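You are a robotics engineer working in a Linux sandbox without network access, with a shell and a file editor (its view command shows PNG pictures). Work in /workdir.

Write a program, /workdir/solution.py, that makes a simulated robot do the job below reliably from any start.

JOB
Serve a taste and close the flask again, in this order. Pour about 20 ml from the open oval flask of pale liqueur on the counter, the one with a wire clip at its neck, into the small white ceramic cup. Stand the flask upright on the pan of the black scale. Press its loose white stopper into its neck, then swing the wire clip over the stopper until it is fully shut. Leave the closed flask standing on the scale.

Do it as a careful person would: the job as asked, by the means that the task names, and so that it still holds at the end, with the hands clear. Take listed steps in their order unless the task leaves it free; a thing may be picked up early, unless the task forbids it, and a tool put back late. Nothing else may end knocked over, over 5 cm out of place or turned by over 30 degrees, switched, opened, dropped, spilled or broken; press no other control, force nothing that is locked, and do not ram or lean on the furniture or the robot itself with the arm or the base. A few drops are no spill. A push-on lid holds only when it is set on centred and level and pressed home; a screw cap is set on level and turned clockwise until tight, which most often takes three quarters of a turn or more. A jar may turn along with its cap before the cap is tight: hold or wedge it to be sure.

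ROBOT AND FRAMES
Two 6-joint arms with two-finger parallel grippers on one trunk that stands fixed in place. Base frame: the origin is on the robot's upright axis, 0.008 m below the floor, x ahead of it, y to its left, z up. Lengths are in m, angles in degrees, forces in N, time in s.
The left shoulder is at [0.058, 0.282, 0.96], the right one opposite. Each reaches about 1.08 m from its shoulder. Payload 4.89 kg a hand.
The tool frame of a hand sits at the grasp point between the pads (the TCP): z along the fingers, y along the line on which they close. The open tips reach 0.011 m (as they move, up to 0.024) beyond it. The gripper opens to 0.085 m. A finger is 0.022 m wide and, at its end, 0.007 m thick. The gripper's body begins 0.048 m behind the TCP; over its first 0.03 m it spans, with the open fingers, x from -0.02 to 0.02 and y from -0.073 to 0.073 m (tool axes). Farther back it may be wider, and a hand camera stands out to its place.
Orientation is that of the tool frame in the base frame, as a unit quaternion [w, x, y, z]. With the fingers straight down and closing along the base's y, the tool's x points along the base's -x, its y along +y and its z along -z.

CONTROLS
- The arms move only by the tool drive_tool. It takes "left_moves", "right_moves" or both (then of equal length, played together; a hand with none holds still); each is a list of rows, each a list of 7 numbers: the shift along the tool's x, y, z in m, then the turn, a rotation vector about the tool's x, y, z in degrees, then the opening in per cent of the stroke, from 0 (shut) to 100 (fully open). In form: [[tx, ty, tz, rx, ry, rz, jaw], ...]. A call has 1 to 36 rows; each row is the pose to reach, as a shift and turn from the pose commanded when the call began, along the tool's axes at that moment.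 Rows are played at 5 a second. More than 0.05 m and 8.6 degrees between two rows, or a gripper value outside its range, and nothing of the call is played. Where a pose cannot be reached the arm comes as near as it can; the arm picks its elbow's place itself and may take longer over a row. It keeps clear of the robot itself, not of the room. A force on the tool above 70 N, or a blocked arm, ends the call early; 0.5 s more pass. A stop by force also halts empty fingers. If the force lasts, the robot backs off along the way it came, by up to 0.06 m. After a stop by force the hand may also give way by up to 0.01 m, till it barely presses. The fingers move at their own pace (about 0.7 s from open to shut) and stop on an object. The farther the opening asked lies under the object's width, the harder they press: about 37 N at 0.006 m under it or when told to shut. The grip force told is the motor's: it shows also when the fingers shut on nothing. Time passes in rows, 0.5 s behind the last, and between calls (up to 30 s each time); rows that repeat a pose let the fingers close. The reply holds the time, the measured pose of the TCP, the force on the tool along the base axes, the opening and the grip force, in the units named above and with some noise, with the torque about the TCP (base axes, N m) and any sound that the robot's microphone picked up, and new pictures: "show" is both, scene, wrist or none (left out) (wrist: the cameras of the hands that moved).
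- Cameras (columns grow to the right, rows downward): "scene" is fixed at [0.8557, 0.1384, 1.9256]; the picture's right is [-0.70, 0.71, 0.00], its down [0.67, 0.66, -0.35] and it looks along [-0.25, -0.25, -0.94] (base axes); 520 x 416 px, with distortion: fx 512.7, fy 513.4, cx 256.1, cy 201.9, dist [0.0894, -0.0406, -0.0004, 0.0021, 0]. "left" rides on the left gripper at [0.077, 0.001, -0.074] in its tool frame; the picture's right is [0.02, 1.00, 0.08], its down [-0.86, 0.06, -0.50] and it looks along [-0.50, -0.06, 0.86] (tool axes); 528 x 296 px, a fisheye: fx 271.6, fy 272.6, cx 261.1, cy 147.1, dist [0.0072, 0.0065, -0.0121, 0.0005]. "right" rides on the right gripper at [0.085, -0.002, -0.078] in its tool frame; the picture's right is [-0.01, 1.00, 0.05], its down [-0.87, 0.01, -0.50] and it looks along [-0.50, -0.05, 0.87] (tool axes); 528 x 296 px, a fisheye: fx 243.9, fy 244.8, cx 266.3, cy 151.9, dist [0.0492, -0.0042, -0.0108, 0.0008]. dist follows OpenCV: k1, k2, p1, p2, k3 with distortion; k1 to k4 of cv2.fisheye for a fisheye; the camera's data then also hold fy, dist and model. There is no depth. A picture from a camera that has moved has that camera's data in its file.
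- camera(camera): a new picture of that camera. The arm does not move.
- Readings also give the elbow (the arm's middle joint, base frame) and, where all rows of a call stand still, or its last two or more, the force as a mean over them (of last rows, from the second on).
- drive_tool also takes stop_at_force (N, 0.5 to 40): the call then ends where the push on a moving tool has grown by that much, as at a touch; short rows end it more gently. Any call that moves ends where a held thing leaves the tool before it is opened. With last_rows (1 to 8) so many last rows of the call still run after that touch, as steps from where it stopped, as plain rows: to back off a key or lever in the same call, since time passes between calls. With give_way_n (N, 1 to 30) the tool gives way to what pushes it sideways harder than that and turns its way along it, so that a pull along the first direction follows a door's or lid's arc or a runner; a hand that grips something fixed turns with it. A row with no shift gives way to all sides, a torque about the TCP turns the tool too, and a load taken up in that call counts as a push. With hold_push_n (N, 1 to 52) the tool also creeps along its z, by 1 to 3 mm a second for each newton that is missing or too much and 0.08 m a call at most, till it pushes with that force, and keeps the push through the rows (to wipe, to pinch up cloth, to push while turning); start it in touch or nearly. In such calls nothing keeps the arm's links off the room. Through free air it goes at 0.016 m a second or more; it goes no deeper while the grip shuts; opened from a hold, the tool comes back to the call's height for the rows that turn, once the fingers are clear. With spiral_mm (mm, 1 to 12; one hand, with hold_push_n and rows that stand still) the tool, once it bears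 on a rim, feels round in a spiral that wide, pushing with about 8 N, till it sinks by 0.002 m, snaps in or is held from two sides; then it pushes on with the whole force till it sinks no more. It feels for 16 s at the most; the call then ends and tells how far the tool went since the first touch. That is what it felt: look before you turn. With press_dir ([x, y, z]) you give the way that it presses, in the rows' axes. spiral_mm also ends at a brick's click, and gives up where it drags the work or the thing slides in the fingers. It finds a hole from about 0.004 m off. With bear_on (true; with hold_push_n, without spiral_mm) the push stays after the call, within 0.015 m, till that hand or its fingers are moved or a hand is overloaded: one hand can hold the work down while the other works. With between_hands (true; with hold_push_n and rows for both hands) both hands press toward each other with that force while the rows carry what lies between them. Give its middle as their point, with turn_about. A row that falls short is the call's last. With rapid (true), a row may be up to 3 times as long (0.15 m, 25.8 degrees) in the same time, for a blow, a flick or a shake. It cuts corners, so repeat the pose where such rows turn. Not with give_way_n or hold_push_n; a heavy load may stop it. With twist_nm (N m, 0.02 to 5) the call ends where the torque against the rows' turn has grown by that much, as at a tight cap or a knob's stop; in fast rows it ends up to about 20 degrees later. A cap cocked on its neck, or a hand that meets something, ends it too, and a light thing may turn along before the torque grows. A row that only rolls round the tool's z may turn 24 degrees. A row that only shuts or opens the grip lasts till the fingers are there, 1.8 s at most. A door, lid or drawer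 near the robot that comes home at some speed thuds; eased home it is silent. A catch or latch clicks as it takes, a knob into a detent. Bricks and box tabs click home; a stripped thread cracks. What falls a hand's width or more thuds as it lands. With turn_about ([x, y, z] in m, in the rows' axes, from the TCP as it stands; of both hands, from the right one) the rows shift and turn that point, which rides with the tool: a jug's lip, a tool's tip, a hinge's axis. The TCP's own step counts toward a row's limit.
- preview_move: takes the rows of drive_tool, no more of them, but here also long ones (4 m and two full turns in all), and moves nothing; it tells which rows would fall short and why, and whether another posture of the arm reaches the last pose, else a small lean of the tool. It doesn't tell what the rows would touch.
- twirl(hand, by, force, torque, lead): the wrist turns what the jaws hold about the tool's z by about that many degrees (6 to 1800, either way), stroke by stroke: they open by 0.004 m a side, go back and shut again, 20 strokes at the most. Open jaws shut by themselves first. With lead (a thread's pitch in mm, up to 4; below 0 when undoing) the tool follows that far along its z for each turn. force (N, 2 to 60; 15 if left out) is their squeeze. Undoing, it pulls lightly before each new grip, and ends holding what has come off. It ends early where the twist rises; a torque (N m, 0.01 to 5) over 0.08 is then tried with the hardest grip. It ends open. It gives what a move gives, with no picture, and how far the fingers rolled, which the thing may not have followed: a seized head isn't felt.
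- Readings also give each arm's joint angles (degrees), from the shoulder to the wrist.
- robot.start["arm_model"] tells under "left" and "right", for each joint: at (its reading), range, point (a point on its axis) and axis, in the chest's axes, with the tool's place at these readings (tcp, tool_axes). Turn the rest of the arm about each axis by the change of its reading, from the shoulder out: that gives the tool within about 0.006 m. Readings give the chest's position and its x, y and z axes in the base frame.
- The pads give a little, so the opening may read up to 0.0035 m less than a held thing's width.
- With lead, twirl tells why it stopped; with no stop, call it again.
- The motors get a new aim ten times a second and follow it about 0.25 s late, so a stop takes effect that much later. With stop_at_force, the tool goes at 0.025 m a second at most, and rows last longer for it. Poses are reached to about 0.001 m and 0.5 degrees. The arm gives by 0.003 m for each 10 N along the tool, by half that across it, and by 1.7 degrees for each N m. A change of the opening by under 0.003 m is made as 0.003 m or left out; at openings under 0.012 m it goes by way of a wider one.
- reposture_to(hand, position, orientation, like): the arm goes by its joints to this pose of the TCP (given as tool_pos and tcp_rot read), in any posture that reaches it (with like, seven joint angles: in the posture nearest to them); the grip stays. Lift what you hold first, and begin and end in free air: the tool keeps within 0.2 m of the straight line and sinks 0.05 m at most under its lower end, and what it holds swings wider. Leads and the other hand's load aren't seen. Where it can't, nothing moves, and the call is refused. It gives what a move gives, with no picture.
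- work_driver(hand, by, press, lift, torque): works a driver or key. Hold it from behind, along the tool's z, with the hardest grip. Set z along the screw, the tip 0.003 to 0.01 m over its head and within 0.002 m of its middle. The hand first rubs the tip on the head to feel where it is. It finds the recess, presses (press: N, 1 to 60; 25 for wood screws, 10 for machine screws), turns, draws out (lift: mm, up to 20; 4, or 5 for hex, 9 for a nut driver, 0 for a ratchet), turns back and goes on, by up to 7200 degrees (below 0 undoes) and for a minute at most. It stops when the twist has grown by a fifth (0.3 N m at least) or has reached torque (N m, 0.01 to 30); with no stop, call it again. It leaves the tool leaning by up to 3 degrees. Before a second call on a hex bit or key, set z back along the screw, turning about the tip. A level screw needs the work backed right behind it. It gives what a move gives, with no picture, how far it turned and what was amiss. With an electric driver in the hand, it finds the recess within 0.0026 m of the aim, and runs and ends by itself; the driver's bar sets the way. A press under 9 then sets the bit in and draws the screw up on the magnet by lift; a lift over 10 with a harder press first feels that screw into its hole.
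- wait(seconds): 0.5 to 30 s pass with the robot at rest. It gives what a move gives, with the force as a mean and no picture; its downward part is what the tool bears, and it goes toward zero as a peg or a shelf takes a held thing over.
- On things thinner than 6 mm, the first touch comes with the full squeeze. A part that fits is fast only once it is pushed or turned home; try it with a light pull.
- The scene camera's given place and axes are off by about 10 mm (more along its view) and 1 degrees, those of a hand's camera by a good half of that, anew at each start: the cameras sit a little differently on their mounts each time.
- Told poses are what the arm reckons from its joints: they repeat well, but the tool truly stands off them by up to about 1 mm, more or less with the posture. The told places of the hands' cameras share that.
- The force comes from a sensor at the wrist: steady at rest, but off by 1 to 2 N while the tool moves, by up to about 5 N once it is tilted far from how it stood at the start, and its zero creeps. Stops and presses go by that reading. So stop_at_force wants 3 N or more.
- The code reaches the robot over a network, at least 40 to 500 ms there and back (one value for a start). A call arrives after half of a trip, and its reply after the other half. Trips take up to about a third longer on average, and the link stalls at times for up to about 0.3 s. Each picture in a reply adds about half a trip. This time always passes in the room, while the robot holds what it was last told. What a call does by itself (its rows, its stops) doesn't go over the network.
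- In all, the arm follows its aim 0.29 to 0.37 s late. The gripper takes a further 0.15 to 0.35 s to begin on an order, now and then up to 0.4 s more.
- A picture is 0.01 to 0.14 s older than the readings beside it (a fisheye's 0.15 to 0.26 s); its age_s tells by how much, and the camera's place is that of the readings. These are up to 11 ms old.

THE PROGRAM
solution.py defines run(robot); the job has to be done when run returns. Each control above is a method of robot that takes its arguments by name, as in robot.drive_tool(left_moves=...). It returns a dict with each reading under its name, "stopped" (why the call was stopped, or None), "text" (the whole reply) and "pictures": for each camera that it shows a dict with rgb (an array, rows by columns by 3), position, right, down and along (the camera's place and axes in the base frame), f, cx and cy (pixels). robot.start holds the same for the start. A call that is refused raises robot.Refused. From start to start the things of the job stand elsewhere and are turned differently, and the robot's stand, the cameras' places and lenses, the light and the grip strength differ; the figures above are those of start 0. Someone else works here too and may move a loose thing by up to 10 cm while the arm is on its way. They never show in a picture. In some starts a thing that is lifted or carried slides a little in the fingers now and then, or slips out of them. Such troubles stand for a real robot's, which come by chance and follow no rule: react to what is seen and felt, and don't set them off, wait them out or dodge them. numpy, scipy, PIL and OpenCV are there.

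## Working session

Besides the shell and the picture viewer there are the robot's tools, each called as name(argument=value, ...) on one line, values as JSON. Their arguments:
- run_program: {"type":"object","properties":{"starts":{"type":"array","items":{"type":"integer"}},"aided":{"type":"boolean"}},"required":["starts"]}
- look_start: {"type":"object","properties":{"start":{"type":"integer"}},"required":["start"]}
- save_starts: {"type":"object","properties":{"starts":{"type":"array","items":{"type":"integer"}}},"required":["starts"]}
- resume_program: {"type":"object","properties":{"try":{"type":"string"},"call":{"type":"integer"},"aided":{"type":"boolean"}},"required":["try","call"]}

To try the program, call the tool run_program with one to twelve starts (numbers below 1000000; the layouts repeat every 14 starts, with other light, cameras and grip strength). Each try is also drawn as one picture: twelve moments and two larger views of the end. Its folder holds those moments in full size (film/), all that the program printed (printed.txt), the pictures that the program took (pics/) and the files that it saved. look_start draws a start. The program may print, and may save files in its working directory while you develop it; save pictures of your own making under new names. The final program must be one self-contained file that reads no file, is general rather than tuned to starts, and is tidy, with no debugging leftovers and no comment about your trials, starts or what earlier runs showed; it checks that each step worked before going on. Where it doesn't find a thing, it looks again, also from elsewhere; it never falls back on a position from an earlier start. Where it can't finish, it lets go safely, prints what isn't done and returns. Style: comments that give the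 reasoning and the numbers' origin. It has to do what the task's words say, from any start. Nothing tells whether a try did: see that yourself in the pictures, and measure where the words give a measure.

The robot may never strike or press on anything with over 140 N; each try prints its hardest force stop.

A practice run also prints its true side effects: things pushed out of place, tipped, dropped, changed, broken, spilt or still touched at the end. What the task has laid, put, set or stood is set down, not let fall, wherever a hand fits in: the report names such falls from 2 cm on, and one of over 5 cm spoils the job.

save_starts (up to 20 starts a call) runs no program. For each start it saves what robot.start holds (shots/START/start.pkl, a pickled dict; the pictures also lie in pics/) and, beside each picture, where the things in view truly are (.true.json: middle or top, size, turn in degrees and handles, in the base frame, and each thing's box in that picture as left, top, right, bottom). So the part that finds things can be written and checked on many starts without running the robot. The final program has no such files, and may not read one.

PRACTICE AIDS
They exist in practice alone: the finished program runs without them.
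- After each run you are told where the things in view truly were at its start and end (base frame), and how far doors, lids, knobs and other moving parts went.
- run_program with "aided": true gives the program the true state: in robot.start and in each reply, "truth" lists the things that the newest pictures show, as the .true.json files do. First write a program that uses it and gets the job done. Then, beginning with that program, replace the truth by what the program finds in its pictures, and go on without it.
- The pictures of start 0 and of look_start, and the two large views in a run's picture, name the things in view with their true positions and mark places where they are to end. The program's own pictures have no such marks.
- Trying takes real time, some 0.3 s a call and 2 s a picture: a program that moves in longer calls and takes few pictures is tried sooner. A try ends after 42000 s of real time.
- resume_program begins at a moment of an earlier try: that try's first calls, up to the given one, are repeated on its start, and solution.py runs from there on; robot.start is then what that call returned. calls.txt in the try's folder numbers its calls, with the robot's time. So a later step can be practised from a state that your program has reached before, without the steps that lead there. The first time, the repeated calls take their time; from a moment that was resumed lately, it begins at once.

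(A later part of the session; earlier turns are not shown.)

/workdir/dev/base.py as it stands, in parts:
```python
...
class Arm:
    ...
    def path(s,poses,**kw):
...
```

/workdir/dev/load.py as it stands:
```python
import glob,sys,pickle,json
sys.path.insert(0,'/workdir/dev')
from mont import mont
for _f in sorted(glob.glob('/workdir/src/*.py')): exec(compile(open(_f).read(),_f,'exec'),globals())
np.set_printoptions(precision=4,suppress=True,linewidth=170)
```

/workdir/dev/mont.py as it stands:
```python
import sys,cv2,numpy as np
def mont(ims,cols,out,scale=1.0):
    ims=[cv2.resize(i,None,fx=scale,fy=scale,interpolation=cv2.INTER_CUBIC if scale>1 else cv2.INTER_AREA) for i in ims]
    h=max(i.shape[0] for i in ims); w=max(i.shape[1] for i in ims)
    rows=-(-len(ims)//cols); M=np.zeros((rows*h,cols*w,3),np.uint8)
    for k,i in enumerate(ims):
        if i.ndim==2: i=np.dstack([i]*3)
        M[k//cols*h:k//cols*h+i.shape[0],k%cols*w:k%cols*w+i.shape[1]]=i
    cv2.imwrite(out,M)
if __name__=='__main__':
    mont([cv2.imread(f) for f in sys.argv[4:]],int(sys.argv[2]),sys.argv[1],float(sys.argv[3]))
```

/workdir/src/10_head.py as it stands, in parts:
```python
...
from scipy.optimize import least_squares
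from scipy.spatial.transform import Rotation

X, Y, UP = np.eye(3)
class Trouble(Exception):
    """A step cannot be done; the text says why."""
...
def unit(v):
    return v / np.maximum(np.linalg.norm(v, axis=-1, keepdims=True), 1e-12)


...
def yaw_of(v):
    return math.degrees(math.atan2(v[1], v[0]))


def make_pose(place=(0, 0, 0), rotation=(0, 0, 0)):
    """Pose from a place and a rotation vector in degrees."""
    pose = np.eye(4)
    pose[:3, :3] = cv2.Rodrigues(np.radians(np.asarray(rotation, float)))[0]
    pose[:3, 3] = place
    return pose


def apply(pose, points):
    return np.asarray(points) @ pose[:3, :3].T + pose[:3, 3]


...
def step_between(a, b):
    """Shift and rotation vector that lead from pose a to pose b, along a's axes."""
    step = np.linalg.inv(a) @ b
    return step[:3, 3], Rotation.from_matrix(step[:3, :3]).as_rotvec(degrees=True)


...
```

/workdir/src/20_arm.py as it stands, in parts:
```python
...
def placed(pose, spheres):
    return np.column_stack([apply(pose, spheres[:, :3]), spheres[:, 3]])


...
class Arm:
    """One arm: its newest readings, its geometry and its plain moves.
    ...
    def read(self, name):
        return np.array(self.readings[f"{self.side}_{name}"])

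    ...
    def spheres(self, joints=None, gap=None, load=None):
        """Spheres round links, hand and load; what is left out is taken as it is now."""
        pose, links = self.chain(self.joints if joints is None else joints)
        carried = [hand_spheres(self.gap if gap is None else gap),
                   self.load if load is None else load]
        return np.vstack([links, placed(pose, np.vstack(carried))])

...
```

View /workdir/pics/m.png

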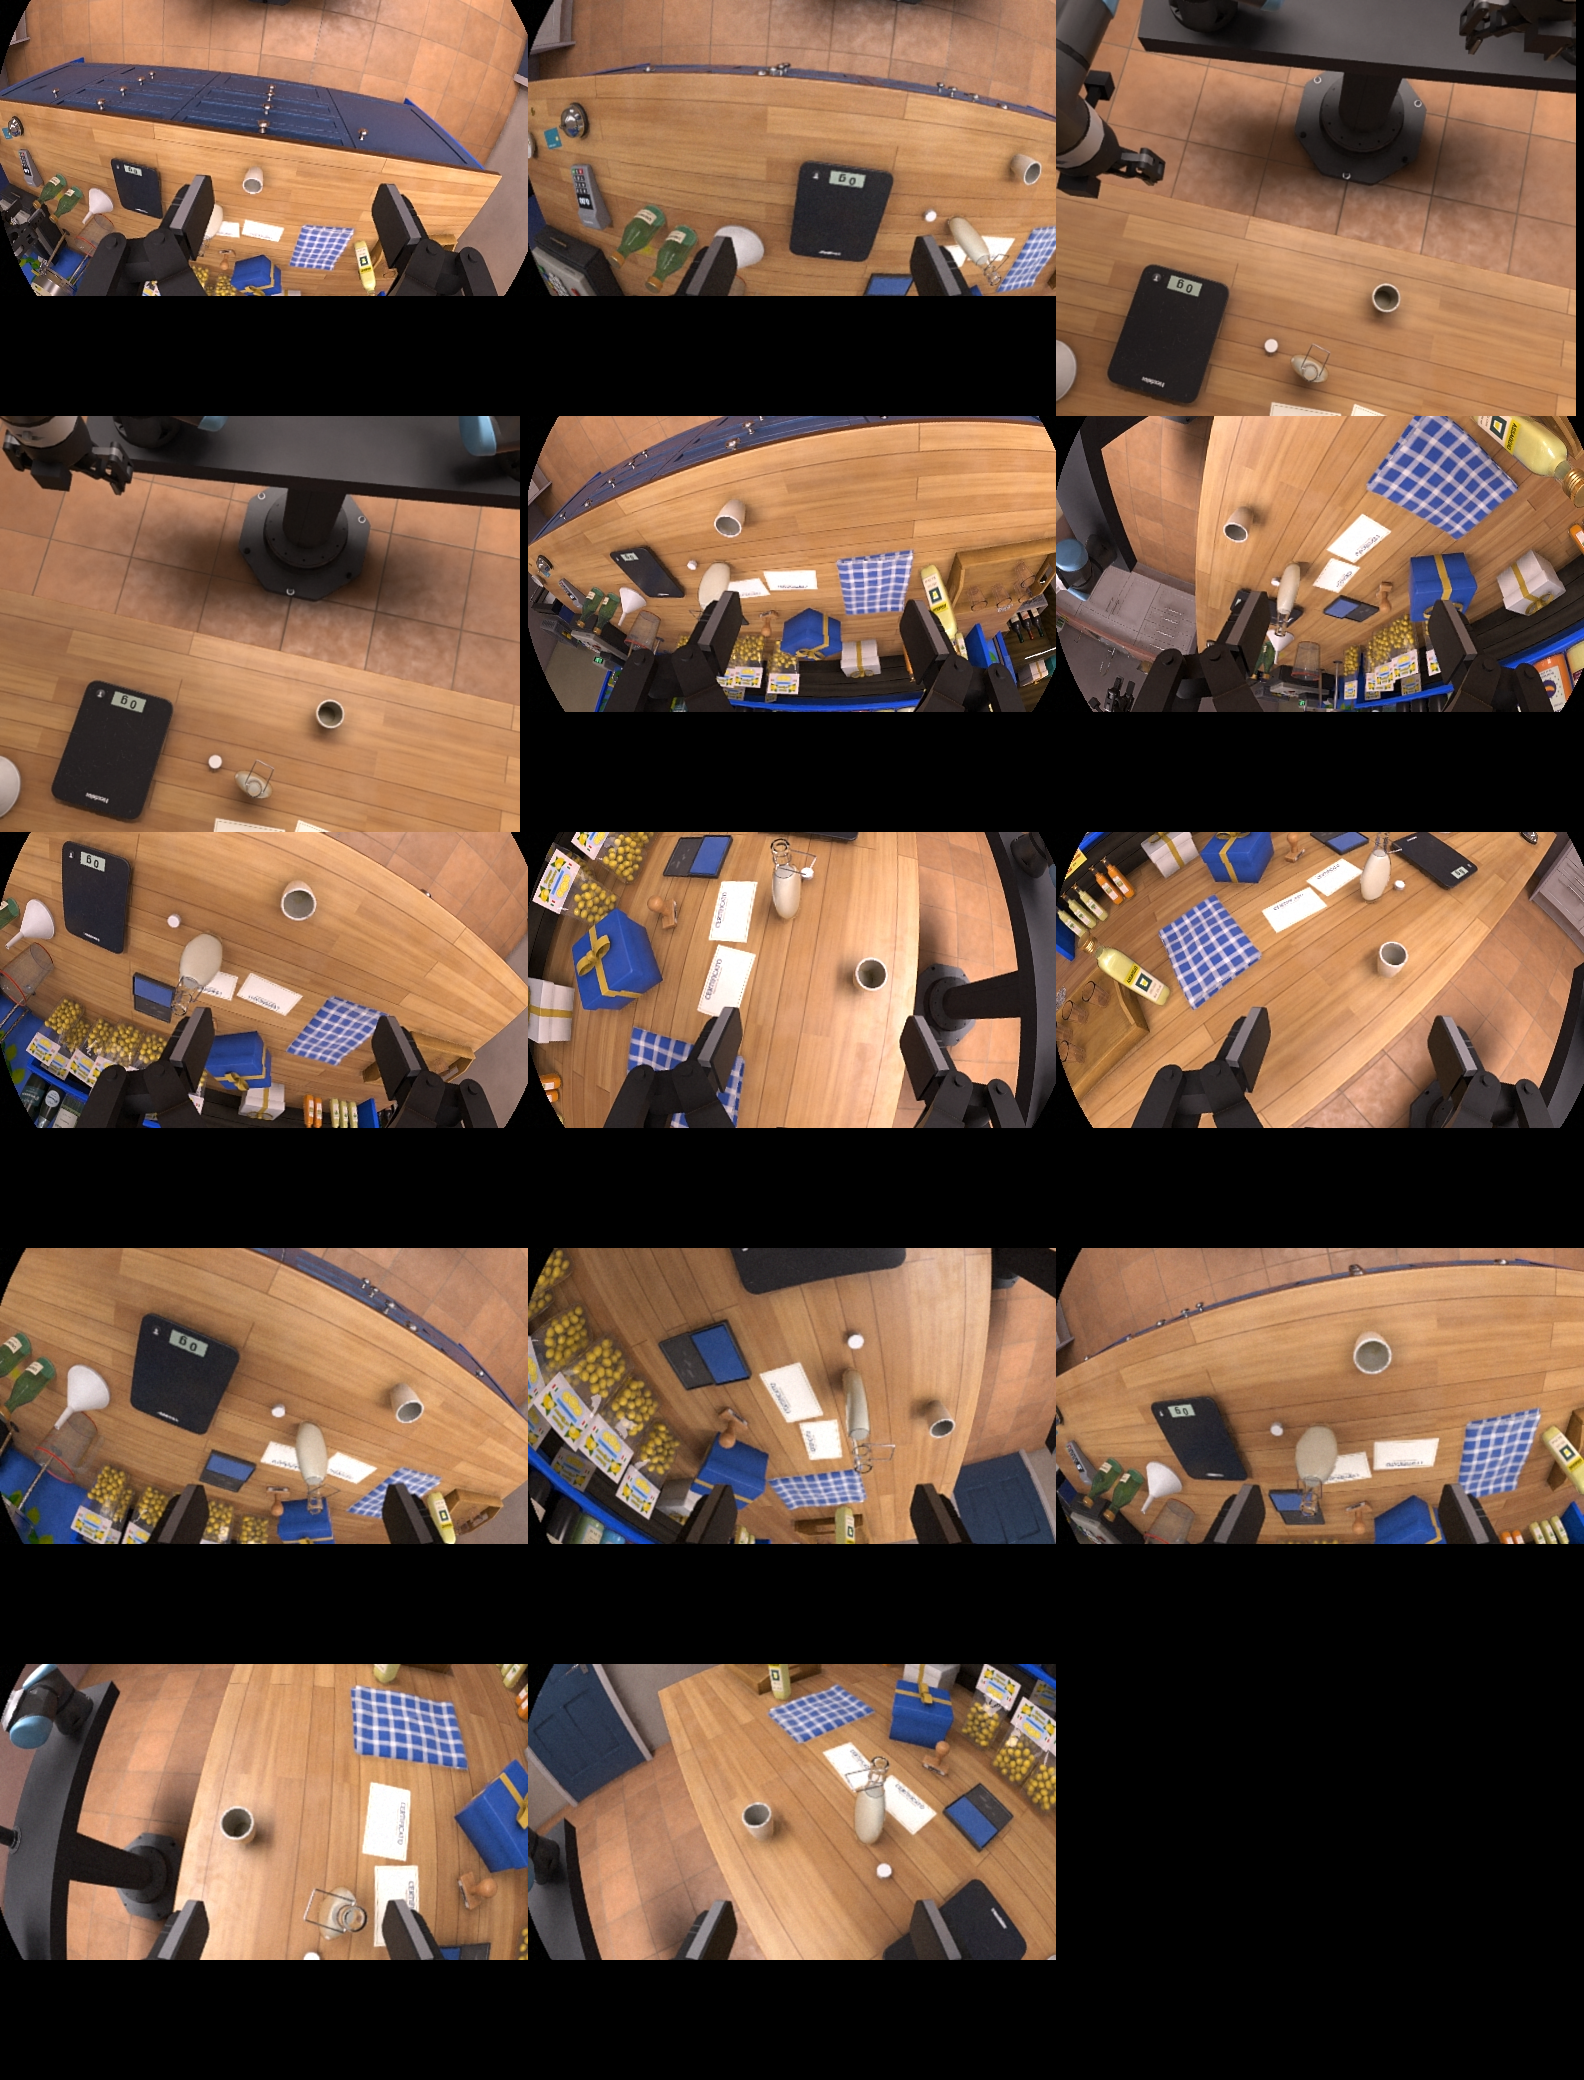

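```bash
cd /workdir && cat > src/30_view.py <<'E'
# ------------------------------------------------------------------------------------ pictures

# The part of the counter that either arm can reach, and a kitchen counter's usual height.
AREA_X, AREA_Y, USUAL_HEIGHT = (0.42, 1.14), (-0.7, 0.7), 0.85


def level_grid(height, step, xs=AREA_X, ys=AREA_Y):
    """Points of a level plane, rows along x and columns along y."""
    x, y = np.meshgrid(np.arange(*xs, step), np.arange(*ys, step), indexing="ij")
    return np.stack([x, y, np.full_like(x, height)], axis=-1).astype(np.float32)


def sample(image, pixels):
    """The image's values at any array of pixels, 0 outside."""
    flat = np.asarray(pixels, np.float32).reshape(-1, 2)
    rows = np.resize(flat, (len(flat) // 1024 + 1, 1024, 2))     # remap wants a 2-D table
    values = cv2.remap(image, rows, None, cv2.INTER_LINEAR).reshape(-1, *image.shape[2:])
    return values[:len(flat)].reshape(np.shape(pixels)[:-1] + image.shape[2:])


class View:
    """A picture with its lens and its camera's pose (axes: right, down, along)."""

    def __init__(self, name, picture, mounts, robot_spheres):
        self.name, self.mounts = name, mounts
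        self.told = make_pose(picture["position"])
        self.told[:3, :3] = np.column_stack([picture[k] for k in ("right", "down", "along")])
        self.focal = np.array([picture["f"], picture.get("fy", picture["f"])])
        self.middle = np.array([picture["cx"], picture["cy"]])
        self.lens = np.append(picture.get("dist", []), np.zeros(5))[:5]
        self.fisheye = picture.get("model") == "fisheye"
        self.rgb = np.asarray(picture["rgb"], np.float32)
        self.grey = self.rgb.mean(axis=2)
        rays = self.own_rays(np.indices(self.grey.shape)[::-1].transpose(1, 2, 0))
        self.clear = np.ones(self.grey.shape, np.float32)        # 0 where the robot is in the way
        for *centre, radius in placed(np.linalg.inv(self.pose), robot_spheres):
            distance = np.linalg.norm(centre)
            if distance > radius + 0.02:
                self.clear[rays @ centre > math.sqrt(distance ** 2 - (radius + 0.002) ** 2)] = 0

    @property
    def pose(self):
        return self.told @ self.mounts[self.name]

    @property
    def place(self):
        return self.pose[:3, 3]

    def radius_at(self, angle):
        """How far from the middle, in focal lengths, a ray at this angle to the axis shows."""
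        if self.fisheye:
            return angle * np.polyval([*self.lens[3::-1], 1], np.minimum(angle, 1.4) ** 2)
        tangent = np.tan(np.minimum(angle, 1.4))
        return tangent * np.polyval([*self.lens[[4, 1, 0]], 1], np.minimum(tangent, 0.9) ** 2)

    def skew(self, flat):
        """OpenCV's tangential distortion, which a fisheye lacks."""
        p = np.zeros(2) if self.fisheye else self.lens[[3, 2]]
        return 2 * flat * (flat @ p)[..., None] + p * (flat ** 2).sum(axis=-1, keepdims=True)

    def pixels(self, points):
        own = apply(np.linalg.inv(self.pose), points)
        off = np.hypot(own[..., 0], own[..., 1]) + 1e-9
        flat = own[..., :2] * (self.radius_at(np.arctan2(off, own[..., 2])) / off)[..., None]
        return (flat if self.fisheye else flat + self.skew(flat)) * self.focal + self.middle

    def own_rays(self, pixels):
        """Unit rays through pixels, along the camera's own axes."""
        flat = (pixels - self.middle) / self.focal
        flat = flat - self.skew(flat)
        table = np.linspace(0, 1.4, 400)
        angle = np.interp(np.linalg.norm(flat, axis=-1), self.radius_at(table), table)[..., None]
        return np.concatenate([unit(flat) * np.sin(angle), np.cos(angle)], axis=-1)

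    def at(self, image, points):
        return sample(image, self.pixels(points))


def counter_marks(view, height):
    """Grain, seams and print on the counter: their places, descriptors and camera rays.

    They are found in the picture as redrawn from straight above, where they look alike from
    all cameras."""
    step = 0.0015
    pixels = view.pixels(level_grid(height, step))
    shade = np.log(view.grey + 20)
    grain = sample(shade - cv2.GaussianBlur(shade, (0, 0), 8), pixels)
    flat = (128 + 127 * np.tanh(6 * grain)).astype(np.uint8)
    clear = cv2.erode((sample(view.clear, pixels) > 0.99).astype(np.uint8), np.ones((11, 11)))
    marks, descriptors = cv2.SIFT_create(1500, enable_precise_upscale=True).detectAndCompute(
        flat, clear)
    places = np.array([(AREA_X[0] + step * mark.pt[1], AREA_Y[0] + step * mark.pt[0], height)
                       for mark in marks]).reshape(-1, 3)
    return places, descriptors, view.own_rays(view.pixels(places))


def shared_marks(views, height, within):
    """For each mark seen in two views: their two numbers and their two camera rays."""
    marks = [counter_marks(view, height) for view in views]
    numbers, rays = [], []
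    for i, j in itertools.combinations([k for k, m in enumerate(marks) if len(m[0]) > 1], 2):
        for best, second in cv2.BFMatcher().knnMatch(marks[i][1], marks[j][1], k=2):
            a, b = best.queryIdx, best.trainIdx
            if best.distance < 0.8 * second.distance and math.dist(
                    marks[i][0][a], marks[j][0][b]) < within:
                numbers.append((i, j))
                rays.append((marks[i][2][a], marks[j][2][b]))
    if len(numbers) < 100:
        raise Trouble("the counter is not seen well enough to measure from")
    return np.array(numbers), np.array(rays)


def calibrate(views, mounts):
    """Correct the cameras' mounts in place and return the counter's height.

    The told mounts are about 6 mm and 0.6 degrees off (the scene camera 10 mm and 1 degree),
    too much for a stopper. The arm's poses are good to 1 mm, so the true mounts are those with
    which the rays to each mark meet, and mostly meet in one level plane."""
    names = list(mounts)
    doubt = np.array([[0.006] * 3 + [0.6] * 3]) * [[1.8 if n == "scene" else 1] for n in names]

    def misses(unknowns, numbers, rays, noise):
        for name, error in zip(names, unknowns[1:].reshape(-1, 6) * doubt):
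            mounts[name] = make_pose(error[:3], error[3:])
        poses = np.array([view.pose for view in views])[numbers]
        eyes, ways = poses[..., :3, 3], np.einsum("nkij,nkj->nki", poses[..., :3, :3], rays)
        ranges = (USUAL_HEIGHT + unknowns[0] / 100 - eyes[..., 2]) / ways[..., 2]
        hits = eyes + ranges[..., None] * ways
        miss = (hits[:, 0] - hits[:, 1]) / np.linalg.norm(ranges, axis=1, keepdims=True)
        # Across both rays a miss counts also for marks above the counter; the other way it doesn't.
        across = unit(np.cross(eyes[:, 0] - eyes[:, 1], ways.sum(axis=1)))
        other = np.cross(across, unit(ways.sum(axis=1)))
        both = np.concatenate([(miss * across).sum(axis=1), (miss * other).sum(axis=1)]) / noise
        return np.concatenate([both / np.sqrt(1 + both ** 2), unknowns[1:]])

    unknowns = np.zeros(1 + doubt.size)
    for within, noises in ((0.06, (0.03, 0.01, 0.003)), (0.012, (0.003, 0.0015))):   # in radians
        numbers, rays = shared_marks(views, USUAL_HEIGHT + unknowns[0] / 100, within)
        for noise in noises:
            unknowns = least_squares(misses, unknowns, args=(numbers, rays, noise), max_nfev=12).x
    misses(unknowns, numbers, rays, noise)
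    return USUAL_HEIGHT + unknowns[0] / 100


E
cat >> dev/load.py <<'E'
import os,time
def run_dir(n,prefix=('016','017')):
    return [d for p in prefix for d in glob.glob(f'/workdir/runs/{p}_start{n}')][0]
def load_log(d,mounts=None):
    log=pickle.load(open(d+'/log.pkl','rb')); rd={}; truth={}; views=[]
    mounts=mounts or {k:np.eye(4) for k in('left','right','scene')}
    arms=[Arm(None,s,rd) for s in('left','right')]
    for k,(name,kw,r,st) in enumerate(log):
        rd.update(r)
        for th in r.get('truth') or []: truth[th['name']]=th
        if name=='camera':
            c=kw['camera']; v=View(c,r['pictures'][c],mounts,np.vstack([a.spheres() for a in arms])); v.truth=dict(truth); v.rd=dict(rd); v.st=st; v.k=k; views.append(v)
    return views,mounts,truth,log
def u8(v): return np.ascontiguousarray(np.clip(v.rgb if hasattr(v,'rgb') else v,0,255).astype(np.uint8)[...,::-1])
E
cat > dev/t_cal.py <<'E'
import sys; sys.path.insert(0,'dev')
from load import *
for n in map(int,sys.argv[1:]):
    d=run_dir(n); views,mounts,truth,log=load_log(d)
    t=time.process_time(); h=calibrate(views,mounts); t=time.process_time()-t
    nb,_=shared_marks(views,h,0.003)
    print(n,'dh %.1f'%(1000*(h-truth['large clip top flask']['foot_top_z'][0])),'t %.1f'%t,len(nb),*[np.round(np.r_[m[:3,3]*1000,step_between(np.eye(4),m)[1]],1) for m in mounts.values()])
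    pickle.dump((mounts,h),open(d+'/cal.pkl','wb'))
E
python dev/t_cal.py 0 1 2 3 4 5 6 7 8 9 10 11 12 13
```

```text
0 dh -0.2 t 7.5 1080 [  1.4  -0.3 -11.1   0.1   0.5   0.6] [ 1.  -0.6  0.6  0.2 -0.1  1.1] [-7.1  2.6 -5.   0.2 -0.5 -0.2]
1 dh 0.2 t 8.1 1469 [-0.8  3.4  6.3 -0.1 -0.1 -0. ] [  5.7 -11.3   0.4   0.2   0.2  -0. ] [ 4.6 -1.7  6.3 -0.4 -0.5  0.1]
2 dh 6.5 t 9.1 1984 [-3.8  2.6 -4.6 -0.2  0.4 -0.3] [-1.5 -1.3  0.7  0.1  0.2  0.2] [-1.4 -4.4 24.1  1.2 -0.1  0.8]
3 dh 0.5 t 8.3 1570 [ 1.5  3.3  7.2  0.  -0.5  0.3] [-3.5 -1.4 -4.4  0.2  0.7 -0.4] [-7.2 -8.6 -2.8  0.9 -0.2 -0.5]
4 dh 0.6 t 8.3 1471 [-0.5  2.4 15.7  0.3 -0.3  0.3] [ 2.4 -2.1 -4.7  0.   0.4 -0.3] [ 1.7 -9.2 -5.2 -0.1  0.3 -0.7]
5 dh 0.0 t 8.2 1627 [-3.9  3.7 -6.6 -0.2  0.2  0.1] [ 2.5 -0.5 -8.9 -0.2 -0.1 -0.1] [-2.8 -0.7  5.3 -0.2 -0.1  0. ]
6 dh 0.3 t 8.0 1384 [ -4.5 -10.1   4.5   0.7  -0.3  -0.9] [ 2.6 -2.2 -0.2  0.3 -0.4  0.1] [  2.1  -7.9 -10.4  -0.6   0.3  -0.2]
7 dh -0.5 t 8.7 1606 [ 4.   3.2 -2.8 -0.4  0.2 -0.3] [ 5.6 -1.   2.8 -0.3 -0.6 -0.3] [-6.9 -3.6 -2.1  0.3  0.2 -0.2]
8 dh -0.2 t 7.7 1477 [-4.4  1.6  5.1  0.2  0.4 -0.1] [ 6.1 -2.4  2.  -0.7 -0.2  0.6] [-6.3  2.5  9.7 -0.7  0.  -0.5]
9 dh -0.6 t 7.0 1171 [ 2.8  5.4 -7.5  0.2 -0.3 -0.1] [ 3.9  5.3  2.1  0.3 -0.3  0.1] [-1.4 -0.9 -8.8 -0.5  0.6 -0.5]
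10 dh 0.7 t 8.0 1442 [ 6.2  0.3  0.5 -0.3  0.1  0.2] [-4.1 -1.9 -6.2 -0.4  0.3 -0.1] [ 4.1 -4.4 -2.3 -0.6  0.2 -0.8]
11 dh 0.4 t 8.8 1731 [ 4.8 -3.3 10.9 -0.3  0.1 -0.7] [ 2.5 -3.4 -0.4  0.1 -1.  -0.1] [16.5 -7.3  3.2 -1.3 -0.2  0.1]
12 dh 5.3 t 8.7 1454 [-3.4  2.9 -1.9  0.9 -0.3 -0.1] [ 1.5 -5.2 -4.7  0.4  0.3 -0.7] [-1.5  3.4  5.8 -1.1 -0.3 -0.4]
13 dh 1.4 t 7.8 1457 [ 6.2  2.8  2.  -0.1 -0.3  0.3] [ 0.3 -2.4  8.3  0.3  0.5 -0.2] [  1.    5.4 -13.2  -1.1  -0.6  -0.8]
```

```bash
cd /workdir && cat > dev/t_pale.py <<'E'
import sys; sys.path.insert(0,'dev')
from load import *
ims=[]
for n,ks in ((1,(3,10)),(4,(1,6)),(8,(5,10)),(9,(3,7)),(13,(1,0)),(6,(2,8))):
    d=run_dir(n); mounts,h=pickle.load(open(d+'/cal.pkl','rb')); views,mounts,truth,log=load_log(d,mounts)
    for k in ks:
        v=views[k]; L=np.log(v.rgb+8); G=level_grid(h,0.01,(0.55,1.0),(-0.5,0.5)); ok=v.at(v.clear,G)>0.99
        w=np.median(v.at(L,G)[ok],axis=0); print(n,k,np.exp(w)-8)
        pale=1-(L[...,0]-L[...,2])/(w[0]-w[2])
        ims+= [u8(v)[:296],np.clip(pale*170+50,0,255).astype(np.uint8)[:296]]
mont(ims,4,'pics/m.png',0.9)
E
python dev/t_pale.py
```

```text
1 3 [145.9888 125.4634  77.786 ]
1 10 [167.3593 127.6292  84.5629]
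4 1 [130.8755  98.7792  73.5755]
4 6 [128.0165 114.1716  77.856 ]
8 5 [214.8118 169.7147 112.2191]
8 10 [191.9368 165.3916 122.6737]
9 3 [168.265  143.6562  95.6145]
9 7 [177.56   139.8839  96.4811]
13 1 [212.5045 184.068  131.8937]
13 0 [232.7367 178.9567 128.1372]
6 2 [157.8885 127.7328  92.5274]
6 8 [183.2247 142.6282  93.3284]
```

View /workdir/pics/m.png

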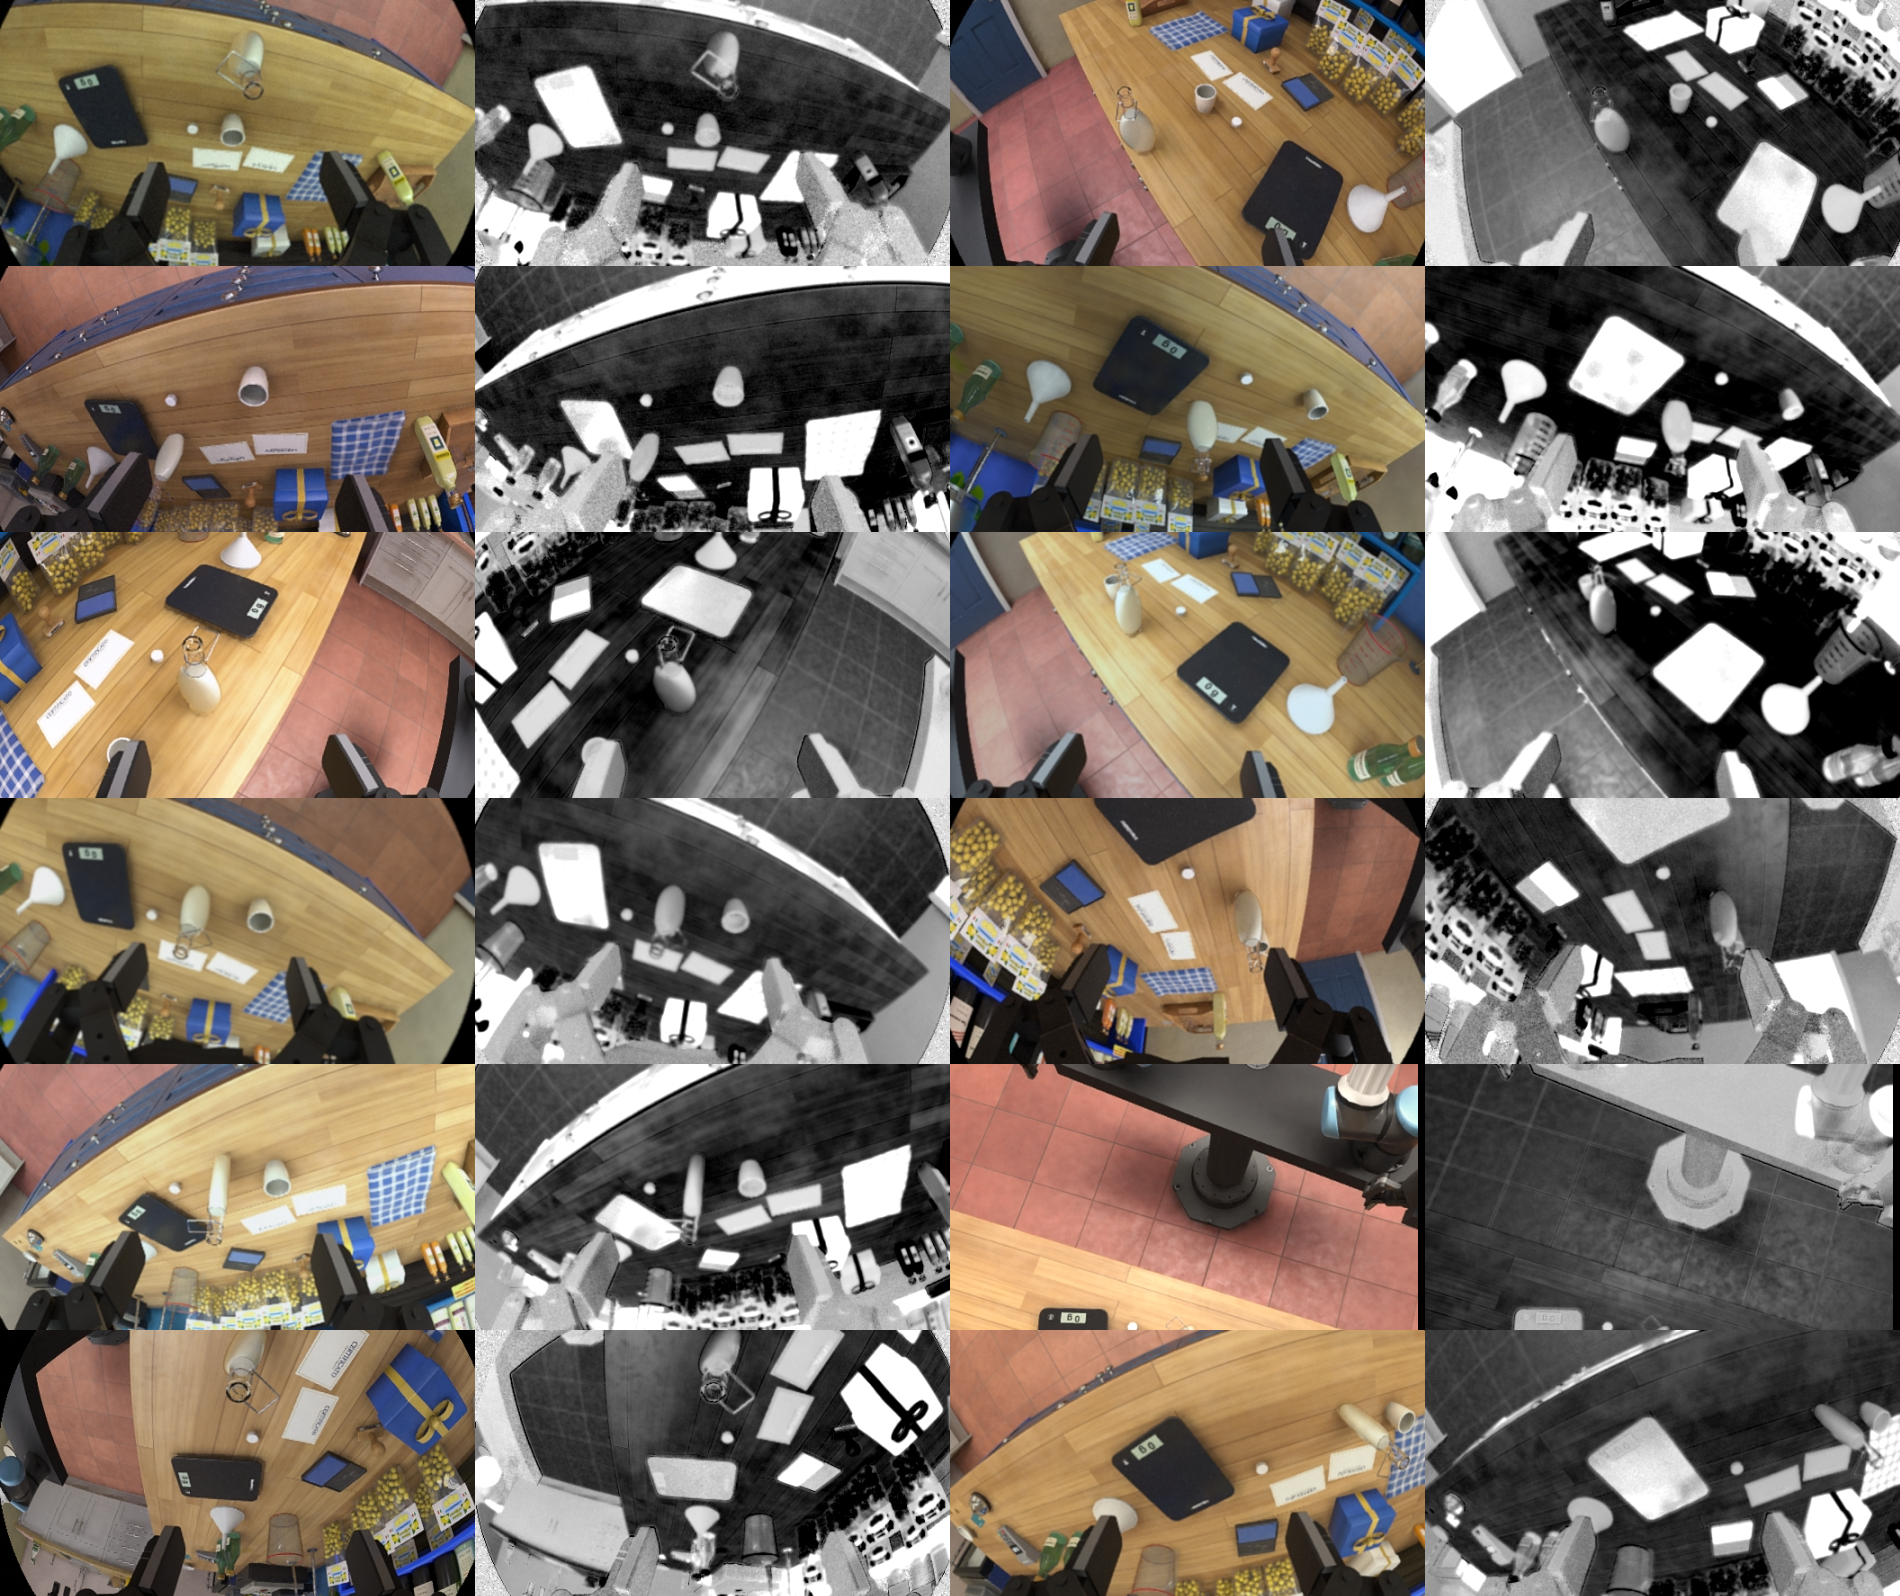

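```bash
cd /workdir && python - <<'E'
s=open('src/30_view.py').read()
s=s.replace('''    def __init__(self, name, picture, mounts, robot_spheres):
        self.name, self.mounts = name, mounts
''','''    def __init__(self, camera, picture, robot_spheres):
        self.camera = camera
''')
s=s.replace('''        self.rgb = np.asarray(picture["rgb"], np.float32)
        self.grey = self.rgb.mean(axis=2)
        rays = self.own_rays(np.indices(self.grey.shape)[::-1].transpose(1, 2, 0))
        self.clear = np.ones(self.grey.shape, np.float32)        # 0 where the robot is in the way
''','''        self.rgb = np.asarray(picture["rgb"], np.float32)
        # As logarithms, so that exposure and colour cast only add a constant. The 8 calms noise.
        self.shade = np.log(self.rgb.mean(axis=2) + 8)
        self.blue = np.log((self.rgb[..., 2] + 8) / (self.rgb[..., 0] + 8))
        rays = self.own_rays(np.indices(self.shade.shape)[::-1].transpose(1, 2, 0))
        self.clear = np.ones(self.shade.shape, np.float32)       # 0 where the robot is in the way
''')
s=s.replace('''        return self.told @ self.mounts[self.name]
''','''        return self.told @ self.camera.error
''')
s=s.replace('''    def radius_at(self, angle):''','''    @property
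    def pale(self):
        """0 on wood, about 0.5 on the liqueur, 1 on white and black, more on blue."""
        return (self.blue - self.camera.wood_blue) / 0.5

    @property
    def light(self):
        """0 on wood, above 0 on white, below -0.7 on black."""
        return self.shade - self.camera.wood_shade

    def radius_at(self, angle):''')
s=s.replace('''class View:''','''class Camera:
    """What is learnt of a camera: the error of its told pose, and how it shows the wood."""

    def __init__(self, doubt):
        self.doubt = np.repeat(doubt, 3)         # how far its told place and axes may be off
        self.error, self.wood_blue, self.wood_shade = np.eye(4), 0.0, 0.0


class View:''')
a=s.index('def counter_marks')
s=s[:a]+'''def counter_marks(view, height):
    """Grain, seams and print on the counter, found in the picture as redrawn from straight
    above, where they look alike from all cameras."""
    step = 0.0015
    pixels = view.pixels(level_grid(height, step))
    grain = sample(view.shade - cv2.GaussianBlur(view.shade, (0, 0), 8), pixels)
    clear = cv2.erode((sample(view.clear, pixels) > 0.99).astype(np.uint8), np.ones((11, 11)))
    marks, looks = cv2.SIFT_create(2500, enable_precise_upscale=True).detectAndCompute(
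        (128 + 127 * np.tanh(6 * grain)).astype(np.uint8), clear)
    places = np.array([(AREA_X[0] + step * mark.pt[1], AREA_Y[0] + step * mark.pt[0], height)
                       for mark in marks]).reshape(-1, 3)
    # Cloth, scale and other blue or black things stand some mm above the counter.
    bare = view.at(cv2.dilate(view.pale, np.ones((7, 7))), places) < 1.15
    return SimpleNamespace(places=places, looks=looks, bare=bare,
                           rays=view.own_rays(view.pixels(places)))


def shared_marks(views, height, within):
    """For each mark seen in two views: their numbers, its two rays, and whether it lies bare."""
    marks = [counter_marks(view, height) for view in views]
    shared = []
    for (i, one), (j, two) in itertools.combinations(enumerate(marks), 2):
        if min(len(one.places), len(two.places)) < 2:
            continue
        near = (cdist(one.places, two.places) < 0.08).astype(np.uint8)
        for found in cv2.BFMatcher().knnMatch(one.looks, two.looks, k=2, mask=near):
            if len(found) == 2 and found[0].distance < 0.75 * found[1].distance:
                a, b = found[0].queryIdx, found[0].trainIdx
                if math.dist(one.places[a], two.places[b]) < within:
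                    shared.append(((i, j), (one.rays[a], two.rays[b]), one.bare[a] & two.bare[b]))
    if len(shared) < 100:
        raise Trouble("the counter is not seen well enough to measure from")
    return [np.array(column) for column in zip(*shared)]


def calibrate(views, cameras):
    """Learn the cameras' errors and colours from these views; return the counter's height.

    A told camera pose is up to 15 mm off, too much for a stopper. The arm's poses are good to
    1 mm, so the right corrections are those with which the rays to each mark meet, and those
    to bare marks meet in one level plane."""
    spots = level_grid(USUAL_HEIGHT, 0.02, (0.55, 1.0), (-0.5, 0.5))     # mostly bare wood
    for camera in cameras:
        colours = [view.at(np.dstack([view.blue, view.shade]), spots)[view.at(view.clear, spots) == 1]
                   for view in views if view.camera is camera]
        camera.wood_blue, camera.wood_shade = np.median(np.vstack(colours), axis=0)

    def misses(unknowns, numbers, rays, bare, noise):
        for camera, error in zip(cameras, unknowns[1:].reshape(-1, 6)):
            camera.error = make_pose(*(error * camera.doubt).reshape(2, 3))
        poses = np.array([view.pose for view in views])[numbers]
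        eyes, ways = poses[..., :3, 3], np.einsum("nkij,nkj->nki", poses[..., :3, :3], rays)
        ranges = (USUAL_HEIGHT + unknowns[0] / 100 - eyes[..., 2]) / ways[..., 2]
        hits = eyes + ranges[..., None] * ways
        miss = (hits[:, 0] - hits[:, 1]) / np.linalg.norm(ranges, axis=1, keepdims=True) / noise
        # Across the plane of both rays a miss counts at any height, the other way only if bare.
        across = unit(np.cross(eyes[:, 0] - eyes[:, 1], ways.sum(axis=1)))
        other = np.cross(across, unit(ways.sum(axis=1)))
        both = np.append((miss * across).sum(axis=1), (miss * other).sum(axis=1)[bare])
        return np.append(both / np.sqrt(1 + both ** 2), unknowns[1:])    # wrong pairs count 1

    unknowns = np.zeros(1 + 6 * len(cameras))    # the height in cm, then errors as shares of doubt
    for within, noises in ((0.06, (0.03, 0.01, 0.003)), (0.012, (0.003, 0.0015))):   # in radians
        shared = shared_marks(views, USUAL_HEIGHT + unknowns[0] / 100, within)
        for noise in noises:
            unknowns = least_squares(misses, unknowns, args=(*shared, noise), max_nfev=12).x
    misses(unknowns, *shared, 1.0)
    return USUAL_HEIGHT + unknowns[0] / 100


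'''
open('src/30_view.py','w').write(s)
s=open('src/10_head.py').read()
s=s.replace('from scipy.spatial.transform','from scipy.spatial.distance import cdist\nfrom scipy.spatial.transform')
open('src/10_head.py','w').write(s)
s=open('dev/load.py').read()
a=s.index('def load_log')
s=s[:a]+'''def new_cams(): return dict(left=Camera((0.006,0.6)),right=Camera((0.006,0.6)),scene=Camera((0.011,1.0)))
def load_log(d,cal=True):
    log=pickle.load(open(d+'/log.pkl','rb')); rd={}; truth={}; views=[]
    cams=new_cams(); h=None
    if cal:
        c,h=pickle.load(open(d+'/cal.pkl','rb'))
        for k in cams: cams[k].__dict__.update(c[k])
    arms=[Arm(None,s,rd) for s in('left','right')]
    for k,(name,kw,r,st) in enumerate(log):
        rd.update(r)
        for th in r.get('truth') or []: truth[th['name']]=th
        if name=='camera':
            c=kw['camera']; v=View(cams[c],r['pictures'][c],np.vstack([a.spheres() for a in arms])); v.truth=dict(truth); v.rd=dict(rd); v.st=st; v.k=k; v.name=c; views.append(v)
    return views,cams,h,truth,log
def u8(v): return np.ascontiguousarray(np.clip(v.rgb if hasattr(v,'rgb') else v,0,255).astype(np.uint8)[...,::-1])
FL,CU,ST,CL,PA='large clip top flask','ceramic tasting cup','bottle stopper','wire clip','kitchen scale pan'
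def crop(v,centre,half,size=220,marks=(),img=None,aspect=1.0):
    """upright pinhole crop round a 3-D centre"""
    c=np.array(centre,float); a=unit(c-v.place); r=unit(np.cross(a,UP)); dn=np.cross(a,r); W=int(size*aspect)
    g=(np.indices((size,W)).transpose(1,2,0)-[(size-1)/2,(W-1)/2])*2*half/size
    im=u8(v.at(v.rgb if img is None else img,c+g[...,:1]*dn+g[...,1:]*r)); D=np.linalg.norm(c-v.place)
    for pts,col in marks:
        q=np.reshape(pts,(-1,3))-v.place; q=q*(D/(q@a))[:,None]
        for x,y in zip(q@r*size/2/half+(W-1)/2,q@dn*size/2/half+(size-1)/2):
            if 0<=round(x)<W and 0<=round(y)<size: im[round(y),round(x)]=col
    return im
'''
open('dev/load.py','w').write(s)
E
cat > dev/t_cal.py <<'E'
import sys; sys.path.insert(0,'dev')
from load import *
for n in sys.argv[1:]:
    d=run_dir(int(n)) if n.isdigit() else n; views,cams,_,truth,log=load_log(d,False); views=views[:11]
    t=time.process_time(); h=calibrate(views,list(cams.values())); t=time.process_time()-t
    nb,_,bare=shared_marks(views,h,0.003)
    print(n,'dh %.1f'%(1000*(h-views[0].truth[FL]['foot_top_z'][0])),'t %.1f'%t,len(nb),bare.sum(),*[np.round(np.r_[c.error[:3,3]*1000,step_between(np.eye(4),c.error)[1]],1) for c in list(cams.values())[:2]])
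    pickle.dump(({k:c.__dict__ for k,c in cams.items()},h),open(d+'/cal.pkl','wb'))
E
python dev/t_cal.py 0 1 2 3 4 5 6 7 8 9 10 11 12 13
```

```text
0 dh -0.3 t 10.9 1699 1556 [  1.1   0.1 -12.4   0.1   0.5   0.7] [ 0.6 -0.4 -0.6  0.3 -0.   1.1]
1 dh -0.4 t 11.7 2254 1843 [-0.9  3.6  6.4 -0.2 -0.1  0.1] [  5.7 -11.9  -0.5   0.2   0.2   0.1]
2 dh 0.3 t 12.2 2234 1512 [-3.4  1.9 -3.3 -0.2  0.3 -0.2] [-1.4 -1.6  1.1  0.1  0.2  0.3]
3 dh 0.1 t 9.7 2307 2161 [ 1.6  2.6  7.6 -0.1 -0.5  0.4] [-3.5 -1.6 -4.9  0.2  0.7 -0.4]
4 dh 0.2 t 10.9 2063 1672 [-0.9  2.3 15.3  0.2 -0.2  0.5] [ 1.3 -2.7 -5.8 -0.   0.6 -0.1]
5 dh -0.3 t 10.6 2573 2275 [-4.   3.7 -6.3 -0.3  0.2  0.2] [ 2.6 -0.7 -9.  -0.3 -0.1 -0.1]
6 dh 0.3 t 11.3 2486 2344 [ -4.4 -10.    4.    0.7  -0.3  -0.8] [ 2.4 -2.5 -0.9  0.3 -0.4  0.1]
7 dh -0.8 t 11.6 2619 2032 [ 4.4  3.2 -4.5 -0.5  0.2 -0. ] [ 4.6 -1.2  0.4 -0.3 -0.5 -0.2]
8 dh -0.3 t 9.5 2160 2013 [-4.4  1.7  4.9  0.2  0.4 -0.1] [ 6.1 -2.7  1.5 -0.7 -0.2  0.6]
9 dh -0.9 t 7.0 1655 1550 [ 2.8  5.1 -7.4  0.1 -0.3 -0.1] [ 3.5  4.9  2.2  0.2 -0.3  0.1]
10 dh 0.6 t 10.3 1994 1748 [ 6.4  0.6 -0.3 -0.3  0.1  0.3] [-4.7 -1.9 -7.8 -0.4  0.4 -0. ]
11 dh 0.0 t 11.2 2271 1880 [ 4.9 -3.2  7.1 -0.3  0.1 -0.4] [ 1.3 -3.5 -4.   0.1 -0.9  0.1]
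12 dh 0.3 t 11.9 1857 1092 [-4.   2.7 -1.4  0.9 -0.2  0.1] [ 1.3 -5.  -5.5  0.4  0.3 -0.5]
13 dh 1.3 t 9.6 2121 1897 [ 6.4  3.1  1.1 -0.  -0.4  0.4] [-0.2 -2.6  7.6  0.3  0.6 -0.1]
```

```bash
cd /workdir && cat >> dev/load.py <<'E'
def load_old(d,n):
    cams=new_cams(); c,h=pickle.load(open(run_dir(n)+'/cal.pkl','rb')); views=[]
    for k in cams: cams[k].__dict__.update(c[k])
    for s in pickle.load(open(d+'/shots.pkl','rb')):
        arms=[Arm(None,a,s['read']) for a in('left','right')]
        v=View(cams[s['cam']],s['pic'],np.vstack([a.spheres() for a in arms])); v.truth=s['truth']; v.rd=s['read']; v.name=s['cam']; v.tag=s['tag']; views.append(v)
    return views,h
def true_pose(v,name):
    t=v.truth[name]; return make_pose((*t['centre'][:2],t['foot_top_z'][0]),(0,0,t['yaw']))
E
cat > dev/t1.py <<'E'
import sys; sys.path.insert(0,'dev')
from load import *
views,h=load_old('runs/003_start0',0)
ims=[]
for v in views:
    if v.name=='scene': continue
    P=true_pose(v,FL); d=v.place-apply(P,[0,0,.09]); print(v.name,np.linalg.norm(d),yaw_of(d)-13,np.degrees(np.arcsin(unit(d)[2])))
    ax=apply(P,[[0,0,z] for z in np.arange(0,.19,.01)])
    ims.append(crop(v,apply(P,[0,0,.1]),0.115,560,[(ax,(0,0,255))],aspect=0.55))
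mont(ims[:12],6,'pics/m.png')
E
python dev/t1.py
```

```text
left 0.24887325399919397 -178.87177134727398 43.7639167089389
left 0.23761120885806125 -179.03132812889083 31.335349549329983
left 0.22179580637428095 145.79271984442835 33.62988262830833
left 0.2198451869209467 121.07585939520868 36.42262489921605
left 0.2059197422455268 121.11547201226267 55.465118957460845
left 0.24121359382397126 155.73807284150067 87.1415880372023
```

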